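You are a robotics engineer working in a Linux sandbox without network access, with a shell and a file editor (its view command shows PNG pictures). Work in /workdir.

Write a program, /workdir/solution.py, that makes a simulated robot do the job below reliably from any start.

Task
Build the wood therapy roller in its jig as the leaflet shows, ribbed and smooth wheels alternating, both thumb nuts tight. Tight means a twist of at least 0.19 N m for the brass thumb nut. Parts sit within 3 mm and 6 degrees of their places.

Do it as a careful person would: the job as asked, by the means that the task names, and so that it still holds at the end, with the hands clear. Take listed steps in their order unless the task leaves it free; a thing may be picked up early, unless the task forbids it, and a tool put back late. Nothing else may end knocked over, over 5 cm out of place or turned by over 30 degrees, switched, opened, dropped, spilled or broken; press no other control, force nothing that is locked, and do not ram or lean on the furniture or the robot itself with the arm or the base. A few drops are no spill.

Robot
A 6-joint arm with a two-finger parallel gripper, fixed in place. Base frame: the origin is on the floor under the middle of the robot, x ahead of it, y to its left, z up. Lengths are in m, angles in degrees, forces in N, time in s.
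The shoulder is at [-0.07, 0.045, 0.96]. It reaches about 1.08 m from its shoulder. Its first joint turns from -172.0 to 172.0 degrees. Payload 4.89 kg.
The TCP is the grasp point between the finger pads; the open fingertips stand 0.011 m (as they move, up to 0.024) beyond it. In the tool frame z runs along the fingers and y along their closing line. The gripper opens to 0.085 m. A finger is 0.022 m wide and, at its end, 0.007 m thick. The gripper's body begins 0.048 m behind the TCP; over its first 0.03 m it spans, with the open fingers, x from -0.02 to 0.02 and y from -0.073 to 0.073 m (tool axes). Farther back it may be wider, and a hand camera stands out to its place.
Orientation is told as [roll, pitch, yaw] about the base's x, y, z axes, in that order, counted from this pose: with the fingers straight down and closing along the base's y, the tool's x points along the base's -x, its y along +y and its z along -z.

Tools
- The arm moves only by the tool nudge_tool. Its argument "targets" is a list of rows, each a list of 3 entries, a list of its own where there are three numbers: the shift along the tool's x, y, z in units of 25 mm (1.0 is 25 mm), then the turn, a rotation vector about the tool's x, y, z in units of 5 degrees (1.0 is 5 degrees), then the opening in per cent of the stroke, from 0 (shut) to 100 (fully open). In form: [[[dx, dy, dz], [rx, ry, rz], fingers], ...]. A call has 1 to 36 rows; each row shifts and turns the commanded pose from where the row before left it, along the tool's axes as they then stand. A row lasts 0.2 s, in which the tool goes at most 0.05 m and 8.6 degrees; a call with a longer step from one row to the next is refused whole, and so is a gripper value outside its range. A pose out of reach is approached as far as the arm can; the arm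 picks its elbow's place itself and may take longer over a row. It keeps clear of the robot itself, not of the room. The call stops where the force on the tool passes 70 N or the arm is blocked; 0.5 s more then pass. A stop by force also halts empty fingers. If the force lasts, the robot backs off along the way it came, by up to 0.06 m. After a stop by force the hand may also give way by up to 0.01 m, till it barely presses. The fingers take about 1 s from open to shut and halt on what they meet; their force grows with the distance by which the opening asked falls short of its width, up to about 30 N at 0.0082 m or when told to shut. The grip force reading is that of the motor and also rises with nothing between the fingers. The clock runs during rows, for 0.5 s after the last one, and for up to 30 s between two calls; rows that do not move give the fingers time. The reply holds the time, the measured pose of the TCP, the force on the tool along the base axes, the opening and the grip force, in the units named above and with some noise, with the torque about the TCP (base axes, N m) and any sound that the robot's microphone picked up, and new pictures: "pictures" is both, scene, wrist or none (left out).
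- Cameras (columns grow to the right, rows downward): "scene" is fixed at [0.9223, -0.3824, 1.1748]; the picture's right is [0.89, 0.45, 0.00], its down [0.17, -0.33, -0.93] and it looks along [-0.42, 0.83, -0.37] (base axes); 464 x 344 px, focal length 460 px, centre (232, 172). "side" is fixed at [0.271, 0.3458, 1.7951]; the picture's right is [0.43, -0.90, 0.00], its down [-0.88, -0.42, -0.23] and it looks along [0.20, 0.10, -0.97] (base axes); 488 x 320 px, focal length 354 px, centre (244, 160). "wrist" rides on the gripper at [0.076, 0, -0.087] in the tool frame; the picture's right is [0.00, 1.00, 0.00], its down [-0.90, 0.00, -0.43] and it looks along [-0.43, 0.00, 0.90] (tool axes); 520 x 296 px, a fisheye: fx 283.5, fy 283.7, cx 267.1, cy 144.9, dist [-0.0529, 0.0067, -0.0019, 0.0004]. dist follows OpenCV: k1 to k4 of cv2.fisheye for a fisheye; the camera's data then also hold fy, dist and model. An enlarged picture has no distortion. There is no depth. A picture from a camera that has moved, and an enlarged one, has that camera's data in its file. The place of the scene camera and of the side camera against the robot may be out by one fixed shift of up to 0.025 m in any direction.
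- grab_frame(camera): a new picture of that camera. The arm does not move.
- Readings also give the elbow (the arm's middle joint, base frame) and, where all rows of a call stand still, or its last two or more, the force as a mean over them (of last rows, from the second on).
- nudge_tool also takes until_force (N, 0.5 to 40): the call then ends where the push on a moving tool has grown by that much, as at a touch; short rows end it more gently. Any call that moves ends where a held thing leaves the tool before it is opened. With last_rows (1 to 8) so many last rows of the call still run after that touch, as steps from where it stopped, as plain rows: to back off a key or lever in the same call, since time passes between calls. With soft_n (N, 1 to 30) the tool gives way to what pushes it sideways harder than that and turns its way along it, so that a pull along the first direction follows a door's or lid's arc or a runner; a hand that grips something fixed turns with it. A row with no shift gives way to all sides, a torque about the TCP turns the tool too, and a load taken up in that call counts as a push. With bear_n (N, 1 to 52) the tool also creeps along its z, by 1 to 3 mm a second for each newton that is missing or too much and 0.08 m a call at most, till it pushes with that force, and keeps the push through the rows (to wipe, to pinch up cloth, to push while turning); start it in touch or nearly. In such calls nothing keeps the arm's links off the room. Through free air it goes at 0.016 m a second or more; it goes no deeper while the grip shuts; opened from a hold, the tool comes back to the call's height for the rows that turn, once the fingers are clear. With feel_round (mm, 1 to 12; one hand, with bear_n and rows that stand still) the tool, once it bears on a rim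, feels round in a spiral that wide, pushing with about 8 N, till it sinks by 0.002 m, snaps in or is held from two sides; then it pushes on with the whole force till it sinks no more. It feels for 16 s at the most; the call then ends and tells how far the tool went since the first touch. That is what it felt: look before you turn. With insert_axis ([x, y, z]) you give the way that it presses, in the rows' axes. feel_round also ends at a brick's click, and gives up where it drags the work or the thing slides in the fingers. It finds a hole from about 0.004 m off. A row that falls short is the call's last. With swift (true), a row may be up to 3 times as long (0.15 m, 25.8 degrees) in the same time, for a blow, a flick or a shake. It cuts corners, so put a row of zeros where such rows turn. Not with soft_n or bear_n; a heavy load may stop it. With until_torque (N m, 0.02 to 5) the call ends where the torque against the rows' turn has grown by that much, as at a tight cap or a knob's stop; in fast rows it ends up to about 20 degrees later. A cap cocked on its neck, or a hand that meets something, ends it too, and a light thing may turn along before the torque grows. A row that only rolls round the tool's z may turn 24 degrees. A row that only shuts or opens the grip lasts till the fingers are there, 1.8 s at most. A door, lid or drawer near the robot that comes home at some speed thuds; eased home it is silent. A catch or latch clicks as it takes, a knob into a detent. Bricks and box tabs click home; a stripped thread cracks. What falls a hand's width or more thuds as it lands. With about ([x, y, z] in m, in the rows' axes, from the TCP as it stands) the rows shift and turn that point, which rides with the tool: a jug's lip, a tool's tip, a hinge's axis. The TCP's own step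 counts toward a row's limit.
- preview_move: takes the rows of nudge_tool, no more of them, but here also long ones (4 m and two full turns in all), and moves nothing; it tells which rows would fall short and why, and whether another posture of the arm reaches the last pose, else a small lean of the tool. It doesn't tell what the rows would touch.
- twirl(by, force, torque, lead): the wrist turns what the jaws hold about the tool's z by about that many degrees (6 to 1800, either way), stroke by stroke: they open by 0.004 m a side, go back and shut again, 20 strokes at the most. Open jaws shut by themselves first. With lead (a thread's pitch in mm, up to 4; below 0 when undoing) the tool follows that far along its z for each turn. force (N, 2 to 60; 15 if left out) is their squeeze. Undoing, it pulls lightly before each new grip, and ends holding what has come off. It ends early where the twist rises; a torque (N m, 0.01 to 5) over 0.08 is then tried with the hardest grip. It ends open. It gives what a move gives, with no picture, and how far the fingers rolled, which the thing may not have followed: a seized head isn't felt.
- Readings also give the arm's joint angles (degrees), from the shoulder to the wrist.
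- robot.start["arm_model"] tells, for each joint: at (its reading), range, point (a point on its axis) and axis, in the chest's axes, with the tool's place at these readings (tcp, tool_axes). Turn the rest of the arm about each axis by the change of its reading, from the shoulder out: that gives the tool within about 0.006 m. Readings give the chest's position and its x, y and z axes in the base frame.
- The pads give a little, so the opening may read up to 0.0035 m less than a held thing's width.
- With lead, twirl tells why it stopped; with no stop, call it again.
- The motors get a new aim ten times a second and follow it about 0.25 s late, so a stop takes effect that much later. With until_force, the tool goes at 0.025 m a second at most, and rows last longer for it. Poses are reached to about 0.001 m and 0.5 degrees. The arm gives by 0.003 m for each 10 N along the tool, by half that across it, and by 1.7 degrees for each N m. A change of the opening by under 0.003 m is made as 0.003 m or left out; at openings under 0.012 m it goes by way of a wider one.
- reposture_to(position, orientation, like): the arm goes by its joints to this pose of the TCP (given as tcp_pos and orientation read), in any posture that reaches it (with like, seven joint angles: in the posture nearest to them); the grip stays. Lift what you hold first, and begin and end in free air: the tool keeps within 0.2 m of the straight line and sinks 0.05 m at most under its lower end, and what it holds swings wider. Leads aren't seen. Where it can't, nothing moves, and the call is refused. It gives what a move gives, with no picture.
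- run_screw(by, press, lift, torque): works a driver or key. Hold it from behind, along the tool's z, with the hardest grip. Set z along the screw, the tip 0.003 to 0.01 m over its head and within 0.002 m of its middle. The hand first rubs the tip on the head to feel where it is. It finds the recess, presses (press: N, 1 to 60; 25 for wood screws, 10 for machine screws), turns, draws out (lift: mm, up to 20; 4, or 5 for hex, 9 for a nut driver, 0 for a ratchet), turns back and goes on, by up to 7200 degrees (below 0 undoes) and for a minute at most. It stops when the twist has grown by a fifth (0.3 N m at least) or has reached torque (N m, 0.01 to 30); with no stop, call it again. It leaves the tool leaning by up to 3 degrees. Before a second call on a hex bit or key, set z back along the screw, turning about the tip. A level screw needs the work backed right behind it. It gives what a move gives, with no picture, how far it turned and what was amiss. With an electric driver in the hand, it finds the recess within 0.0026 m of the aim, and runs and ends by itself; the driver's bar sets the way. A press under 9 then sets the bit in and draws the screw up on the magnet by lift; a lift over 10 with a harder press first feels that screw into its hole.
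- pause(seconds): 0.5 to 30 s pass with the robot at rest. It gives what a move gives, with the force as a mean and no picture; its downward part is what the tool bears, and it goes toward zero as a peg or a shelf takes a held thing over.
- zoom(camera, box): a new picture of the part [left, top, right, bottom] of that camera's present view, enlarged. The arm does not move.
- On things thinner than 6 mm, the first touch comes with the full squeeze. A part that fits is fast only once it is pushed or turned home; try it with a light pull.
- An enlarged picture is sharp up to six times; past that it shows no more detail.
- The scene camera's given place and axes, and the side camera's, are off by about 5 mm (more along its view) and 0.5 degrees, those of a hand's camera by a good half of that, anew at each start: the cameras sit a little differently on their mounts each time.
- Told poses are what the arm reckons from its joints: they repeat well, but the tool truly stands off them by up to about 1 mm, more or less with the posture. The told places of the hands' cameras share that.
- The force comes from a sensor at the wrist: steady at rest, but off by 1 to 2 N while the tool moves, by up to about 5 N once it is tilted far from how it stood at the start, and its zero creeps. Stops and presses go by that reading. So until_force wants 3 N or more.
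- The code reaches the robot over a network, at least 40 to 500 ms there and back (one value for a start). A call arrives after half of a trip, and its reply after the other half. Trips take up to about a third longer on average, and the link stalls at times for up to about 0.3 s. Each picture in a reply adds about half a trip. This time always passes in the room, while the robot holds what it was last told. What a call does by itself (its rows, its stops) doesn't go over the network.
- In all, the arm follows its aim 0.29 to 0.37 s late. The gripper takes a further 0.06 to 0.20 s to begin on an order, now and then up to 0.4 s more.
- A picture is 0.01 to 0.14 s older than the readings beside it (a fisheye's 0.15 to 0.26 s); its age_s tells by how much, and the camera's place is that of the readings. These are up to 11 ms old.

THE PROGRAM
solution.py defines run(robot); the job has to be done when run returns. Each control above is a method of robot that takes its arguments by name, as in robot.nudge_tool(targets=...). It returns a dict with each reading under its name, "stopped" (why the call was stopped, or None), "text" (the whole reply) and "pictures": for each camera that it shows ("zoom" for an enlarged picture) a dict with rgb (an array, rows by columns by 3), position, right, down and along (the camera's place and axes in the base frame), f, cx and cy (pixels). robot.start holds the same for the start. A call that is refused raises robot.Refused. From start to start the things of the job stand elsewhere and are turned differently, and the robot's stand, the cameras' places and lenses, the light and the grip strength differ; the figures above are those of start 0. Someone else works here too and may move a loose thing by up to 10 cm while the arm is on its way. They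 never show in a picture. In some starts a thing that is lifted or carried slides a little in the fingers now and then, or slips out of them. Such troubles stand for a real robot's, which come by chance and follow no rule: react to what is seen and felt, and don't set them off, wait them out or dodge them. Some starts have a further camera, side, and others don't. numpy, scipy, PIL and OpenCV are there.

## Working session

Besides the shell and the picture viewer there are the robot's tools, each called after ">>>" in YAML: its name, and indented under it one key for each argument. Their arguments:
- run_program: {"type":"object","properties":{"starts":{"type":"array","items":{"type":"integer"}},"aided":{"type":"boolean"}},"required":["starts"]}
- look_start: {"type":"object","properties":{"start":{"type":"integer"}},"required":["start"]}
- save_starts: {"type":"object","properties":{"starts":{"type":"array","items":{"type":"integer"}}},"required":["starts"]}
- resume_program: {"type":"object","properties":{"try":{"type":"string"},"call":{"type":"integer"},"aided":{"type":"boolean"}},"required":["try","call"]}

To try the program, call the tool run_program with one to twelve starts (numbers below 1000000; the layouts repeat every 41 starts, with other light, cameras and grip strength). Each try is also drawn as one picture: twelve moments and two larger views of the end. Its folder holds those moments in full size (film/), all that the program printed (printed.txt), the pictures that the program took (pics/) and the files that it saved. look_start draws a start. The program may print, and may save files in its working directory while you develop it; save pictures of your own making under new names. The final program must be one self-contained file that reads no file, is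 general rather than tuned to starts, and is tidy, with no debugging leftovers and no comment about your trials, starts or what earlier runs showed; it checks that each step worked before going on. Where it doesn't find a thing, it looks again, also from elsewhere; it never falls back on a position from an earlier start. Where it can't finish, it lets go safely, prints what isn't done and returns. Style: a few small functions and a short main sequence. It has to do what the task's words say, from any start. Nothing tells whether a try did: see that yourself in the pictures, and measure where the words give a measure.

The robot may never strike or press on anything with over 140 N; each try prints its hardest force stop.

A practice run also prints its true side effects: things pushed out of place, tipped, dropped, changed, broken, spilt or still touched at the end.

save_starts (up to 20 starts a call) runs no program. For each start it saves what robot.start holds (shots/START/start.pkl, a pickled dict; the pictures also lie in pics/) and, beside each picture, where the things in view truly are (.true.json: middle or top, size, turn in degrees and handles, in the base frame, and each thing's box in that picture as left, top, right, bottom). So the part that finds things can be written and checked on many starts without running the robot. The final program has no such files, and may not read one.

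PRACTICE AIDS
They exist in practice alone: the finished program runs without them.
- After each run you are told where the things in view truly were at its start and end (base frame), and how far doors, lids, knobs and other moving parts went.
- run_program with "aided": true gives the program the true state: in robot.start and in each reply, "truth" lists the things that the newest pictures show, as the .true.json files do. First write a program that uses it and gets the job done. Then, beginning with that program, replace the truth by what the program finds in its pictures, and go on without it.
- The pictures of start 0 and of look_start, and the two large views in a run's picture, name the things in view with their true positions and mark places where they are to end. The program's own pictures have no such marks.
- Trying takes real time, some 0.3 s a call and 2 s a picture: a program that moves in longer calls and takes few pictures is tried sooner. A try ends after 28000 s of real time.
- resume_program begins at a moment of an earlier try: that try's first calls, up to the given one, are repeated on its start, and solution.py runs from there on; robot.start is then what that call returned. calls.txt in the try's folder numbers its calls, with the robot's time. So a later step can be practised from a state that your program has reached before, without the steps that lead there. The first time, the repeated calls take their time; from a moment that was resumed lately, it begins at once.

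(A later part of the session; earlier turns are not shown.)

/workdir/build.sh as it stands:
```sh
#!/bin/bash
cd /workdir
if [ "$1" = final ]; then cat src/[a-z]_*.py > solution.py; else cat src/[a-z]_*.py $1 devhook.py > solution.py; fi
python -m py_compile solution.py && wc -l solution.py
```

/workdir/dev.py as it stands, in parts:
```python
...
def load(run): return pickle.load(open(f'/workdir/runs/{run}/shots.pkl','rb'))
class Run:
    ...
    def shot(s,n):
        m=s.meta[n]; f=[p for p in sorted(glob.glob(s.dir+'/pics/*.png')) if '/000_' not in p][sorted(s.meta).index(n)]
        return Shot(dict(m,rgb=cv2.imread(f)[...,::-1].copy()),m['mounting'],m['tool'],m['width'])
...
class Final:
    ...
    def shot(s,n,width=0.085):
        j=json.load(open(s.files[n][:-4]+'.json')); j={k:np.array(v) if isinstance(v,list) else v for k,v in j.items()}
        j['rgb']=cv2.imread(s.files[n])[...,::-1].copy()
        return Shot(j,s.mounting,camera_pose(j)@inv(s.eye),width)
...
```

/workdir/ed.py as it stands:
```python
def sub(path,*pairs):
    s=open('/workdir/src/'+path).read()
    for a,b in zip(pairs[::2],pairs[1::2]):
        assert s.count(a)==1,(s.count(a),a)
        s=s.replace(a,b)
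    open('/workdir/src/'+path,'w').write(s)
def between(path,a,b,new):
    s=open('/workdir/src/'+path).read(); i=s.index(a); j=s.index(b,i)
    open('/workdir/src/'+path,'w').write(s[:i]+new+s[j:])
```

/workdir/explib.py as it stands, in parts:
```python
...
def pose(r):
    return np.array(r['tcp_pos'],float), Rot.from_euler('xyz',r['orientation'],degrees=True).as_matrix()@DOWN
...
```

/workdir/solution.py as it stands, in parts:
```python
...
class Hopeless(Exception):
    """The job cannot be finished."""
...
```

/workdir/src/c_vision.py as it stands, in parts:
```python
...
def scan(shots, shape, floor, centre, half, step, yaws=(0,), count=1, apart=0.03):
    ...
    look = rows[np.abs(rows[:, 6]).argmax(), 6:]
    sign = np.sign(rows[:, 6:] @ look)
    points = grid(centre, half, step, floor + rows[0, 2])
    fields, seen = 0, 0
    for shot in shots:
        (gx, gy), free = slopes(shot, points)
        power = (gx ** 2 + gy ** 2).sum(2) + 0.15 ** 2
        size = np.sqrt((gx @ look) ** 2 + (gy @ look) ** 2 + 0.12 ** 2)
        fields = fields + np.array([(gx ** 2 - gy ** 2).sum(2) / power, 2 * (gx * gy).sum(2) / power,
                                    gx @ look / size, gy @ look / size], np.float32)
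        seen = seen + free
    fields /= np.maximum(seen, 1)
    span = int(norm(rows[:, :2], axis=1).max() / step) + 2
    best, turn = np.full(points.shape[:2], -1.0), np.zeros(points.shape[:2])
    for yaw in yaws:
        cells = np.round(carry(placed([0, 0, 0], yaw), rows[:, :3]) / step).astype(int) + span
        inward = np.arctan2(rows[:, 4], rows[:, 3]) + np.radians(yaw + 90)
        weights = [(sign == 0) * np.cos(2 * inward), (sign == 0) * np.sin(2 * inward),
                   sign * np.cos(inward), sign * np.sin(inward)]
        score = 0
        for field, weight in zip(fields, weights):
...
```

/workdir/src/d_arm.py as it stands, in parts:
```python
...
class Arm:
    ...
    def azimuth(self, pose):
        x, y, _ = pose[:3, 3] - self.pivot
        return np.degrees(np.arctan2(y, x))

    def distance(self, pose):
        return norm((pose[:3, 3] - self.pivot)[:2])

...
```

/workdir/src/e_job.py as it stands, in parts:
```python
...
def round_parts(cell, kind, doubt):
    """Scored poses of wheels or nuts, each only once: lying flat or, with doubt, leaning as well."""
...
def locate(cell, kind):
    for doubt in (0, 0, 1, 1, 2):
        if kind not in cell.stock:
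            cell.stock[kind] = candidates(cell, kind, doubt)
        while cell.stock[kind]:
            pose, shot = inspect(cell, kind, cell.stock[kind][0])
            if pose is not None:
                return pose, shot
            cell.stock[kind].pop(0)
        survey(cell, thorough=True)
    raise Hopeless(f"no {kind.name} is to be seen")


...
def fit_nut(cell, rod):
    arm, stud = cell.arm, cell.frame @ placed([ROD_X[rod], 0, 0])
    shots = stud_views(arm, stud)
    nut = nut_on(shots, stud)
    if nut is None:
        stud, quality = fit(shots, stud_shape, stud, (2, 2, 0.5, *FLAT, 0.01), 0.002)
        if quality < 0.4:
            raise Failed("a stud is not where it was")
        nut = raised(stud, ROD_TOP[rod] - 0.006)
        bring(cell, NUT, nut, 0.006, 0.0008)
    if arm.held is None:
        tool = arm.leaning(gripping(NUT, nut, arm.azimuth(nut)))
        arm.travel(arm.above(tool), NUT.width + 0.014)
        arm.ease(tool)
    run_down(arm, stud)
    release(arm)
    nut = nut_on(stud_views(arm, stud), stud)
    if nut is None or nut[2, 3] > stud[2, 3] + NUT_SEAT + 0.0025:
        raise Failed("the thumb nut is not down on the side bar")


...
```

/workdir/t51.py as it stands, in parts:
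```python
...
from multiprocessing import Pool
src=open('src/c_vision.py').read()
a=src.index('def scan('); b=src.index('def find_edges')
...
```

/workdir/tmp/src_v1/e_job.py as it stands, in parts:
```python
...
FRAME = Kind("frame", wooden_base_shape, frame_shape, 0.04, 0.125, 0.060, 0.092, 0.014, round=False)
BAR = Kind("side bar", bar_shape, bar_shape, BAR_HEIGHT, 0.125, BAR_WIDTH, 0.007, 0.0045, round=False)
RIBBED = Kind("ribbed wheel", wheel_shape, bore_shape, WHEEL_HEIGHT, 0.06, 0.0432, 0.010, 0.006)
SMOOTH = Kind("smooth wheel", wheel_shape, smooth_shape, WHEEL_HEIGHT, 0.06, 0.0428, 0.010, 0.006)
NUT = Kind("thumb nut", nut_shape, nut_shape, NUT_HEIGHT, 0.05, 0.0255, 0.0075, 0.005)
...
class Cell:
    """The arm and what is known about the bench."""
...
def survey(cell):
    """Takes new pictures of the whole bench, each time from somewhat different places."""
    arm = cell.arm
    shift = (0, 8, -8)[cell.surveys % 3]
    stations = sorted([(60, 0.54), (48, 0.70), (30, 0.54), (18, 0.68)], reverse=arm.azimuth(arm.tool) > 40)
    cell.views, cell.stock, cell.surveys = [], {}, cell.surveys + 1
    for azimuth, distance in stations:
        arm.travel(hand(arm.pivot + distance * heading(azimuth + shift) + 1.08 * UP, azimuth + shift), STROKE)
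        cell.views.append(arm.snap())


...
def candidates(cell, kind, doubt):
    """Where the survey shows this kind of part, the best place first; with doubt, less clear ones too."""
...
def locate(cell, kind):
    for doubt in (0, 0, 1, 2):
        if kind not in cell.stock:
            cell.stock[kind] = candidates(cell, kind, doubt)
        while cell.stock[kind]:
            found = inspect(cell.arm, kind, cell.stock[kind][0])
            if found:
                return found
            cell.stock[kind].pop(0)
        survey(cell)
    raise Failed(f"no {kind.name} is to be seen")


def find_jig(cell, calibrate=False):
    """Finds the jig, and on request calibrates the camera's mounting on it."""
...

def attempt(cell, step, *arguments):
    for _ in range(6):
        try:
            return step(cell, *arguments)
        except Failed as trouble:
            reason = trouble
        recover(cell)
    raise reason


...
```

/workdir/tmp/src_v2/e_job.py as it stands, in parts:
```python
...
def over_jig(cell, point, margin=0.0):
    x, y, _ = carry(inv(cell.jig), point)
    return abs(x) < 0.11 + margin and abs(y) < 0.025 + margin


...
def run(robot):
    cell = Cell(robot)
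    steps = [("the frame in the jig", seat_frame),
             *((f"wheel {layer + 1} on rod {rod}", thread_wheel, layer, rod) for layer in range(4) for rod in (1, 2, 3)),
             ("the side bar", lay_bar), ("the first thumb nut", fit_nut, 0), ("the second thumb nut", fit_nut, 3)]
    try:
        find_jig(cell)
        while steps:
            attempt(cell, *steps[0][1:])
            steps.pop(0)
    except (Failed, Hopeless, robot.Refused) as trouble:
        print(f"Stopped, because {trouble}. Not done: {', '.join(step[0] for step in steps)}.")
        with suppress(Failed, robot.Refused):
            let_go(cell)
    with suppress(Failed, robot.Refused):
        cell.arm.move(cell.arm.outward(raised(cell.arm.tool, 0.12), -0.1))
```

```bash
cd /workdir && python - <<'E'
from ed import *
sub('c_vision.py','''        fields = fields + np.array([(gx ** 2 - gy ** 2).sum(2) / power, 2 * (gx * gy).sum(2) / power,
                                    gx @ look / size, gy @ look / size], np.float32)
        seen = seen + free
    fields /= np.maximum(seen, 1)
''','''        near = norm(points - shot.pose[:3, 3], axis=2).astype(np.float32) ** -4     # a closer view counts for more
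        fields = fields + near * np.array([(gx ** 2 - gy ** 2).sum(2) / power, 2 * (gx * gy).sum(2) / power,
                                           gx @ look / size, gy @ look / size], np.float32)
        seen = seen + near * free
    fields /= np.maximum(seen, 1e-6)
''')
sub('e_job.py','''    stations = sorted([(60, 0.54), (48, 0.70), (30, 0.54), (18, 0.68)], reverse=arm.azimuth(arm.tool) > 40)
''','''    stations = [(60, 0.54), (48, 0.70), (30, 0.54), (18, 0.68)] + [(52, 0.81), (12, 0.81)] * thorough
''','for azimuth, distance in stations:','for azimuth, distance in sorted(stations, reverse=arm.azimuth(arm.tool) > 40):',
'for doubt in (0, 0, 1, 1, 2):','for doubt in (0, 0, 1, 1, 2, 2):','NUT_SEAT + 0.0025','NUT_SEAT + 0.003')
E
cat > x16.py <<'E'

def run(robot):
    cell=Cell(robot); arm=cell.arm; find_jig(cell)
    for _ in range(3):
        survey(cell,True)
        ok=lambda f:sorted([round(float(s),2) for s,p in f if arm.distance(p)<1.1 and not over_jig(cell,p[:3,3])])[::-1]
        print(ok(round_parts(cell,RIBBED,0))[9:14],ok(round_parts(cell,NUT,0))[:4],[len(candidates(cell,k,0)) for k in (RIBBED,SMOOTH,NUT,BAR,FRAME)])
E
./build.sh x16.py; awk 'length>120' src/*.py
```

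```text
1200 solution.py
```

>>> run_program:
  starts: [33,31,35,37]
  aided: true

```text
start 33: the program ran to its end; ended at 134 s after 50 calls; force stops 0; side effects: none; picture: runs/037_start33/film.png
truly, at the start (base frame, m): roller jig middle [0.639, 0.522, 0.751], turned 39.0 degrees; roller frame middle [0.826, 0.362, 0.805], turned 45.0 degrees; side bar middle [0.872, 0.316, 0.751], turned 45.0 degrees; ribbed pale wheel middle [0.441, 0.695, 0.754], turned -45.0 degrees; smooth dark wheel middle [0.336, 0.695, 0.754], turned -45.0 degrees; ribbed pale wheel middle [0.493, 0.852, 0.754], turned -45.0 degrees; smooth dark wheel middle [0.607, 0.75, 0.754], turned 148.0 degrees; ribbed pale wheel middle [0.441, 0.59, 0.754], turned -45.0 degrees; smooth dark wheel middle [0.547, 0.774, 0.754], turned -140.0 degrees; ribbed pale wheel middle [0.388, 0.643, 0.754], turned -45.0 degrees; smooth dark wheel middle [0.441, 0.8, 0.754], turned -45.0 degrees; ribbed pale wheel middle [0.545, 0.695, 0.754], turned -45.0 degrees; smooth dark wheel middle [0.388, 0.747, 0.754], turned -45.0 degrees; ribbed pale wheel middle [0.611, 0.871, 0.75], turned 23.0 degrees; smooth dark wheel middle [0.493, 0.643, 0.754], turned -45.0 degrees; brass thumb nut middle [0.883, 0.248, 0.751], turned -45.0 degrees
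truly, at the end (base frame, m): roller jig middle [0.639, 0.522, 0.751], turned 39.0 degrees; roller frame middle [0.826, 0.362, 0.805], turned 45.0 degrees; side bar middle [0.872, 0.316, 0.751], turned 45.0 degrees; ribbed pale wheel middle [0.441, 0.695, 0.754], turned -45.0 degrees; smooth dark wheel middle [0.336, 0.695, 0.754], turned -45.0 degrees; ribbed pale wheel middle [0.493, 0.852, 0.754], turned -45.0 degrees; smooth dark wheel middle [0.607, 0.75, 0.754], turned 148.0 degrees; ribbed pale wheel middle [0.441, 0.59, 0.754], turned -45.0 degrees; smooth dark wheel middle [0.547, 0.774, 0.754], turned -140.0 degrees; ribbed pale wheel middle [0.388, 0.643, 0.754], turned -45.0 degrees; smooth dark wheel middle [0.441, 0.8, 0.754], turned -45.0 degrees; ribbed pale wheel middle [0.545, 0.695, 0.754], turned -45.0 degrees; smooth dark wheel middle [0.388, 0.747, 0.754], turned -45.0 degrees; ribbed pale wheel middle [0.611, 0.871, 0.75], turned 23.0 degrees; smooth dark wheel middle [0.493, 0.643, 0.754], turned -45.0 degrees; brass thumb nut middle [0.883, 0.248, 0.751], turned -45.0 degrees
[0.68, 0.67, 0.66, 0.49, 0.48] [0.68, 0.63, 0.31, 0.31] [6, 6, 2, 2, 1]
[0.65, 0.65, 0.61, 0.49, 0.44] [0.57, 0.5, 0.38, 0.36] [6, 6, 2, 2, 1]
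[0.69, 0.68, 0.63, 0.45, 0.44] [0.59, 0.57, 0.28, 0.28] [6, 6, 2, 2, 1]

start 31: the program ran to its end; ended at 134 s after 50 calls; force stops 0; side effects: none; picture: runs/037_start31/film.png
truly, at the start (base frame, m): roller jig middle [0.75, 0.467, 0.751], turned -45.0 degrees; roller frame middle [0.899, 0.327, 0.805], turned 47.0 degrees; side bar middle [0.947, 0.282, 0.751], turned 47.0 degrees; ribbed pale wheel middle [0.508, 0.638, 0.754], turned -47.0 degrees; smooth dark wheel middle [0.404, 0.642, 0.754], turned -47.0 degrees; ribbed pale wheel middle [0.607, 0.623, 0.754], turned 125.0 degrees; smooth dark wheel middle [0.563, 0.688, 0.754], turned -47.0 degrees; ribbed pale wheel middle [0.517, 0.541, 0.754], turned 57.0 degrees; smooth dark wheel middle [0.667, 0.684, 0.754], turned -47.0 degrees; ribbed pale wheel middle [0.454, 0.588, 0.754], turned -47.0 degrees; smooth dark wheel middle [0.512, 0.743, 0.754], turned -47.0 degrees; ribbed pale wheel middle [0.722, 0.633, 0.75], turned -68.0 degrees; smooth dark wheel middle [0.458, 0.692, 0.754], turned -47.0 degrees; ribbed pale wheel middle [0.617, 0.739, 0.754], turned -47.0 degrees; smooth dark wheel middle [0.559, 0.584, 0.754], turned -47.0 degrees; brass thumb nut middle [0.961, 0.215, 0.751], turned -43.0 degrees
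truly, at the end (base frame, m): roller jig middle [0.75, 0.467, 0.751], turned -45.0 degrees; roller frame middle [0.899, 0.327, 0.805], turned 47.0 degrees; side bar middle [0.947, 0.282, 0.751], turned 47.0 degrees; ribbed pale wheel middle [0.508, 0.638, 0.754], turned -47.0 degrees; smooth dark wheel middle [0.404, 0.642, 0.754], turned -47.0 degrees; ribbed pale wheel middle [0.607, 0.623, 0.754], turned 125.0 degrees; smooth dark wheel middle [0.563, 0.688, 0.754], turned -47.0 degrees; ribbed pale wheel middle [0.517, 0.541, 0.754], turned 57.0 degrees; smooth dark wheel middle [0.667, 0.684, 0.754], turned -47.0 degrees; ribbed pale wheel middle [0.454, 0.588, 0.754], turned -47.0 degrees; smooth dark wheel middle [0.512, 0.743, 0.754], turned -47.0 degrees; ribbed pale wheel middle [0.722, 0.633, 0.75], turned -68.0 degrees; smooth dark wheel middle [0.458, 0.692, 0.754], turned -47.0 degrees; ribbed pale wheel middle [0.617, 0.739, 0.754], turned -47.0 degrees; smooth dark wheel middle [0.559, 0.584, 0.754], turned -47.0 degrees; brass thumb nut middle [0.961, 0.215, 0.751], turned -43.0 degrees
[0.72, 0.71, 0.69, 0.54, 0.52] [0.73, 0.72, 0.38, 0.32] [6, 6, 2, 2, 2]
[0.71, 0.7, 0.66, 0.45, 0.44] [0.61, 0.58, 0.31, 0.3] [6, 6, 2, 2, 1]
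[0.72, 0.7, 0.68, 0.48, 0.46] [0.65, 0.62, 0.33, 0.32] [6, 6, 2, 2, 2]

start 35: the program ran to its end; ended at 127 s after 50 calls; force stops 0; side effects: none; picture: runs/037_start35/film.png
truly, at the start (base frame, m): roller jig middle [0.695, 0.391, 0.751], turned -161.0 degrees; roller frame middle [0.864, 0.154, 0.805], turned 40.0 degrees; side bar middle [0.906, 0.104, 0.751], turned 40.0 degrees; ribbed pale wheel middle [0.476, 0.518, 0.754], turned -45.0 degrees; smooth dark wheel middle [0.371, 0.518, 0.754], turned -45.0 degrees; ribbed pale wheel middle [0.528, 0.675, 0.754], turned -45.0 degrees; smooth dark wheel middle [0.588, 0.624, 0.754], turned -40.0 degrees; ribbed pale wheel middle [0.476, 0.414, 0.754], turned -45.0 degrees; smooth dark wheel middle [0.633, 0.571, 0.754], turned -45.0 degrees; ribbed pale wheel middle [0.424, 0.466, 0.754], turned -45.0 degrees; smooth dark wheel middle [0.476, 0.623, 0.754], turned -45.0 degrees; ribbed pale wheel middle [0.581, 0.518, 0.754], turned -45.0 degrees; smooth dark wheel middle [0.424, 0.571, 0.754], turned -45.0 degrees; ribbed pale wheel middle [0.643, 0.672, 0.75], turned 179.0 degrees; smooth dark wheel middle [0.528, 0.466, 0.754], turned -45.0 degrees; brass thumb nut middle [0.912, 0.036, 0.751], turned -50.0 degrees
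truly, at the end (base frame, m): roller jig middle [0.695, 0.391, 0.751], turned -161.0 degrees; roller frame middle [0.864, 0.154, 0.805], turned 40.0 degrees; side bar middle [0.906, 0.104, 0.751], turned 40.0 degrees; ribbed pale wheel middle [0.476, 0.518, 0.754], turned -45.0 degrees; smooth dark wheel middle [0.371, 0.518, 0.754], turned -45.0 degrees; ribbed pale wheel middle [0.528, 0.675, 0.754], turned -45.0 degrees; smooth dark wheel middle [0.588, 0.624, 0.754], turned -40.0 degrees; ribbed pale wheel middle [0.476, 0.414, 0.754], turned -45.0 degrees; smooth dark wheel middle [0.633, 0.571, 0.754], turned -45.0 degrees; ribbed pale wheel middle [0.424, 0.466, 0.754], turned -45.0 degrees; smooth dark wheel middle [0.476, 0.623, 0.754], turned -45.0 degrees; ribbed pale wheel middle [0.581, 0.518, 0.754], turned -45.0 degrees; smooth dark wheel middle [0.424, 0.571, 0.754], turned -45.0 degrees; ribbed pale wheel middle [0.643, 0.672, 0.75], turned 179.0 degrees; smooth dark wheel middle [0.528, 0.466, 0.754], turned -45.0 degrees; brass thumb nut middle [0.912, 0.036, 0.751], turned -50.0 degrees
[0.76, 0.75, 0.74, 0.53, 0.53] [0.71, 0.7, 0.37, 0.35] [6, 6, 2, 2, 1]
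[0.77, 0.75, 0.74, 0.5, 0.47] [0.67, 0.66, 0.37, 0.34] [6, 6, 2, 2, 1]
[0.76, 0.76, 0.75, 0.55, 0.53] [0.7, 0.7, 0.36, 0.35] [6, 6, 2, 2, 2]

start 37: the program ran to its end; ended at 124 s after 50 calls; force stops 0; side effects: none; picture: runs/037_start37/film.png
truly, at the start (base frame, m): roller jig middle [0.683, 0.448, 0.751], turned 133.0 degrees; roller frame middle [0.809, 0.273, 0.805], turned 42.0 degrees; side bar middle [0.852, 0.224, 0.751], turned 42.0 degrees; ribbed pale wheel middle [0.42, 0.615, 0.754], turned -123.0 degrees; smooth dark wheel middle [0.322, 0.641, 0.754], turned -50.0 degrees; ribbed pale wheel middle [0.491, 0.785, 0.754], turned -50.0 degrees; smooth dark wheel middle [0.585, 0.78, 0.75], turned 135.0 degrees; ribbed pale wheel middle [0.418, 0.528, 0.754], turned -50.0 degrees; smooth dark wheel middle [0.56, 0.656, 0.754], turned -124.0 degrees; ribbed pale wheel middle [0.362, 0.568, 0.754], turned -99.0 degrees; smooth dark wheel middle [0.435, 0.737, 0.754], turned -50.0 degrees; ribbed pale wheel middle [0.663, 0.65, 0.75], turned -167.0 degrees; smooth dark wheel middle [0.519, 0.604, 0.754], turned 121.0 degrees; ribbed pale wheel middle [0.539, 0.728, 0.754], turned -50.0 degrees; smooth dark wheel middle [0.479, 0.682, 0.754], turned 15.0 degrees; brass thumb nut middle [0.86, 0.156, 0.751], turned -48.0 degrees
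truly, at the end (base frame, m): roller jig middle [0.683, 0.448, 0.751], turned 133.0 degrees; roller frame middle [0.809, 0.273, 0.805], turned 42.0 degrees; side bar middle [0.852, 0.224, 0.751], turned 42.0 degrees; ribbed pale wheel middle [0.42, 0.615, 0.754], turned -123.0 degrees; smooth dark wheel middle [0.322, 0.641, 0.754], turned -50.0 degrees; ribbed pale wheel middle [0.491, 0.785, 0.754], turned -50.0 degrees; smooth dark wheel middle [0.585, 0.78, 0.75], turned 135.0 degrees; ribbed pale wheel middle [0.418, 0.528, 0.754], turned -50.0 degrees; smooth dark wheel middle [0.56, 0.656, 0.754], turned -124.0 degrees; ribbed pale wheel middle [0.362, 0.568, 0.754], turned -99.0 degrees; smooth dark wheel middle [0.435, 0.737, 0.754], turned -50.0 degrees; ribbed pale wheel middle [0.663, 0.65, 0.75], turned -167.0 degrees; smooth dark wheel middle [0.519, 0.604, 0.754], turned 121.0 degrees; ribbed pale wheel middle [0.539, 0.728, 0.754], turned -50.0 degrees; smooth dark wheel middle [0.479, 0.682, 0.754], turned 15.0 degrees; brass thumb nut middle [0.86, 0.156, 0.751], turned -48.0 degrees
[0.72, 0.72, 0.71, 0.56, 0.54] [0.74, 0.72, 0.43, 0.35] [6, 6, 2, 2, 1]
[0.72, 0.72, 0.71, 0.52, 0.52] [0.7, 0.68, 0.36, 0.35] [6, 6, 2, 2, 1]
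[0.72, 0.7, 0.7, 0.52, 0.51] [0.68, 0.65, 0.36, 0.32] [6, 6, 2, 2, 2]
```

```bash
cd /workdir && python - <<'E'
import pickle,glob,numpy as np
S=set()
for f in glob.glob('shots/*/start.pkl'):
    s=pickle.load(open(f,'rb')); m=s['arm_model']
    S.add((round(s.get('chest position',s.get('chest_position'))[2],2),tuple(np.round(m['point'][0],2).tolist())))
print(S)
E
grep "1079\|1080" runs/037_start33/log.txt | cut -c1-120 | sed -n 5,10p; grep -c "short" runs/037*/log.txt
./build.sh final; python -m pyflakes solution.py 2>&1 | head; awk 'length>120' solution.py; grep -n "open(\|print(\|truth\|pickle\|start [0-9]" solution.py; rm -rf tmp/src_v8; cp -r src tmp/src_v8
```

```text
{(0.96, (0.06, 0.0, 0.0))}
    #19 t37 rows6 g100  -> [ 452.4  581.5 1080. ] [0.4, 0.0, 56.2] w85.3 F[-0.1, 0.2, 0.1] 
    #21 t40 rows9 g100  -> [ 485.3  332.5 1080.5] [-0.2, 0.1, 38.1] w85.3 F[0.1, 0.3, 0.0] 
    #23 t43 rows7 g100  -> [ 671.6  297.2 1079.8] [0.1, 0.1, 25.8] w85.3 F[-0.8, -0.1, 0.1] 
    #25 t45 rows6 g100  -> [ 820.5  276.7 1080.4] [0.0, -0.1, 19.9] w85.3 F[-0.7, -0.4, -0.2] 
    #27 t75 rows8 g100  -> [ 869.    56.9 1079.9] [0.4, -0.2, 4.3] w85.3 F[-0.3, -0.2, -0.7] 
    #29 t78 rows6 g100  -> [ 729.3  119.3 1079.6] [-0.2, 0.1, 9.8] w85.3 F[0.0, -0.9, -0.1] 
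runs/037_start31/log.txt:0
runs/037_start33/log.txt:0
runs/037_start35/log.txt:0
runs/037_start37/log.txt:0
1129 solution.py
python3.13: No module named pyflakes
1125:        print(f"Stopped, because {trouble}. Not done: {', '.join(step[0] for step in steps)}.")
```

```bash
cd /workdir && python - <<'E'
from ed import *
sub('e_job.py','def attempt(cell, step, *arguments):','def attempt(cell, name, step, *arguments):',
'''            reason = trouble
    raise Hopeless(reason)''','''            print(f"Trouble with {name}: {trouble}.")
    raise Hopeless("a step keeps going wrong")''','attempt(cell, *steps[0][1:])','attempt(cell, *steps[0])',
'''            raise
    cell.stock[kind].pop(0)''','''            raise
        print(f"The {kind.name} slipped out over the jig.")
    cell.stock[kind].pop(0)''')
E
sed -i 's/attempt(cell,/attempt(cell,"x",/g' x14.py x15.py; ./build.sh final; rm -rf tmp/src_v8; cp -r src tmp/src_v8; md5sum solution.py
```

```text
1130 solution.py
72494cc88a18b5c14a5c5981f2cc76e2  solution.py
```

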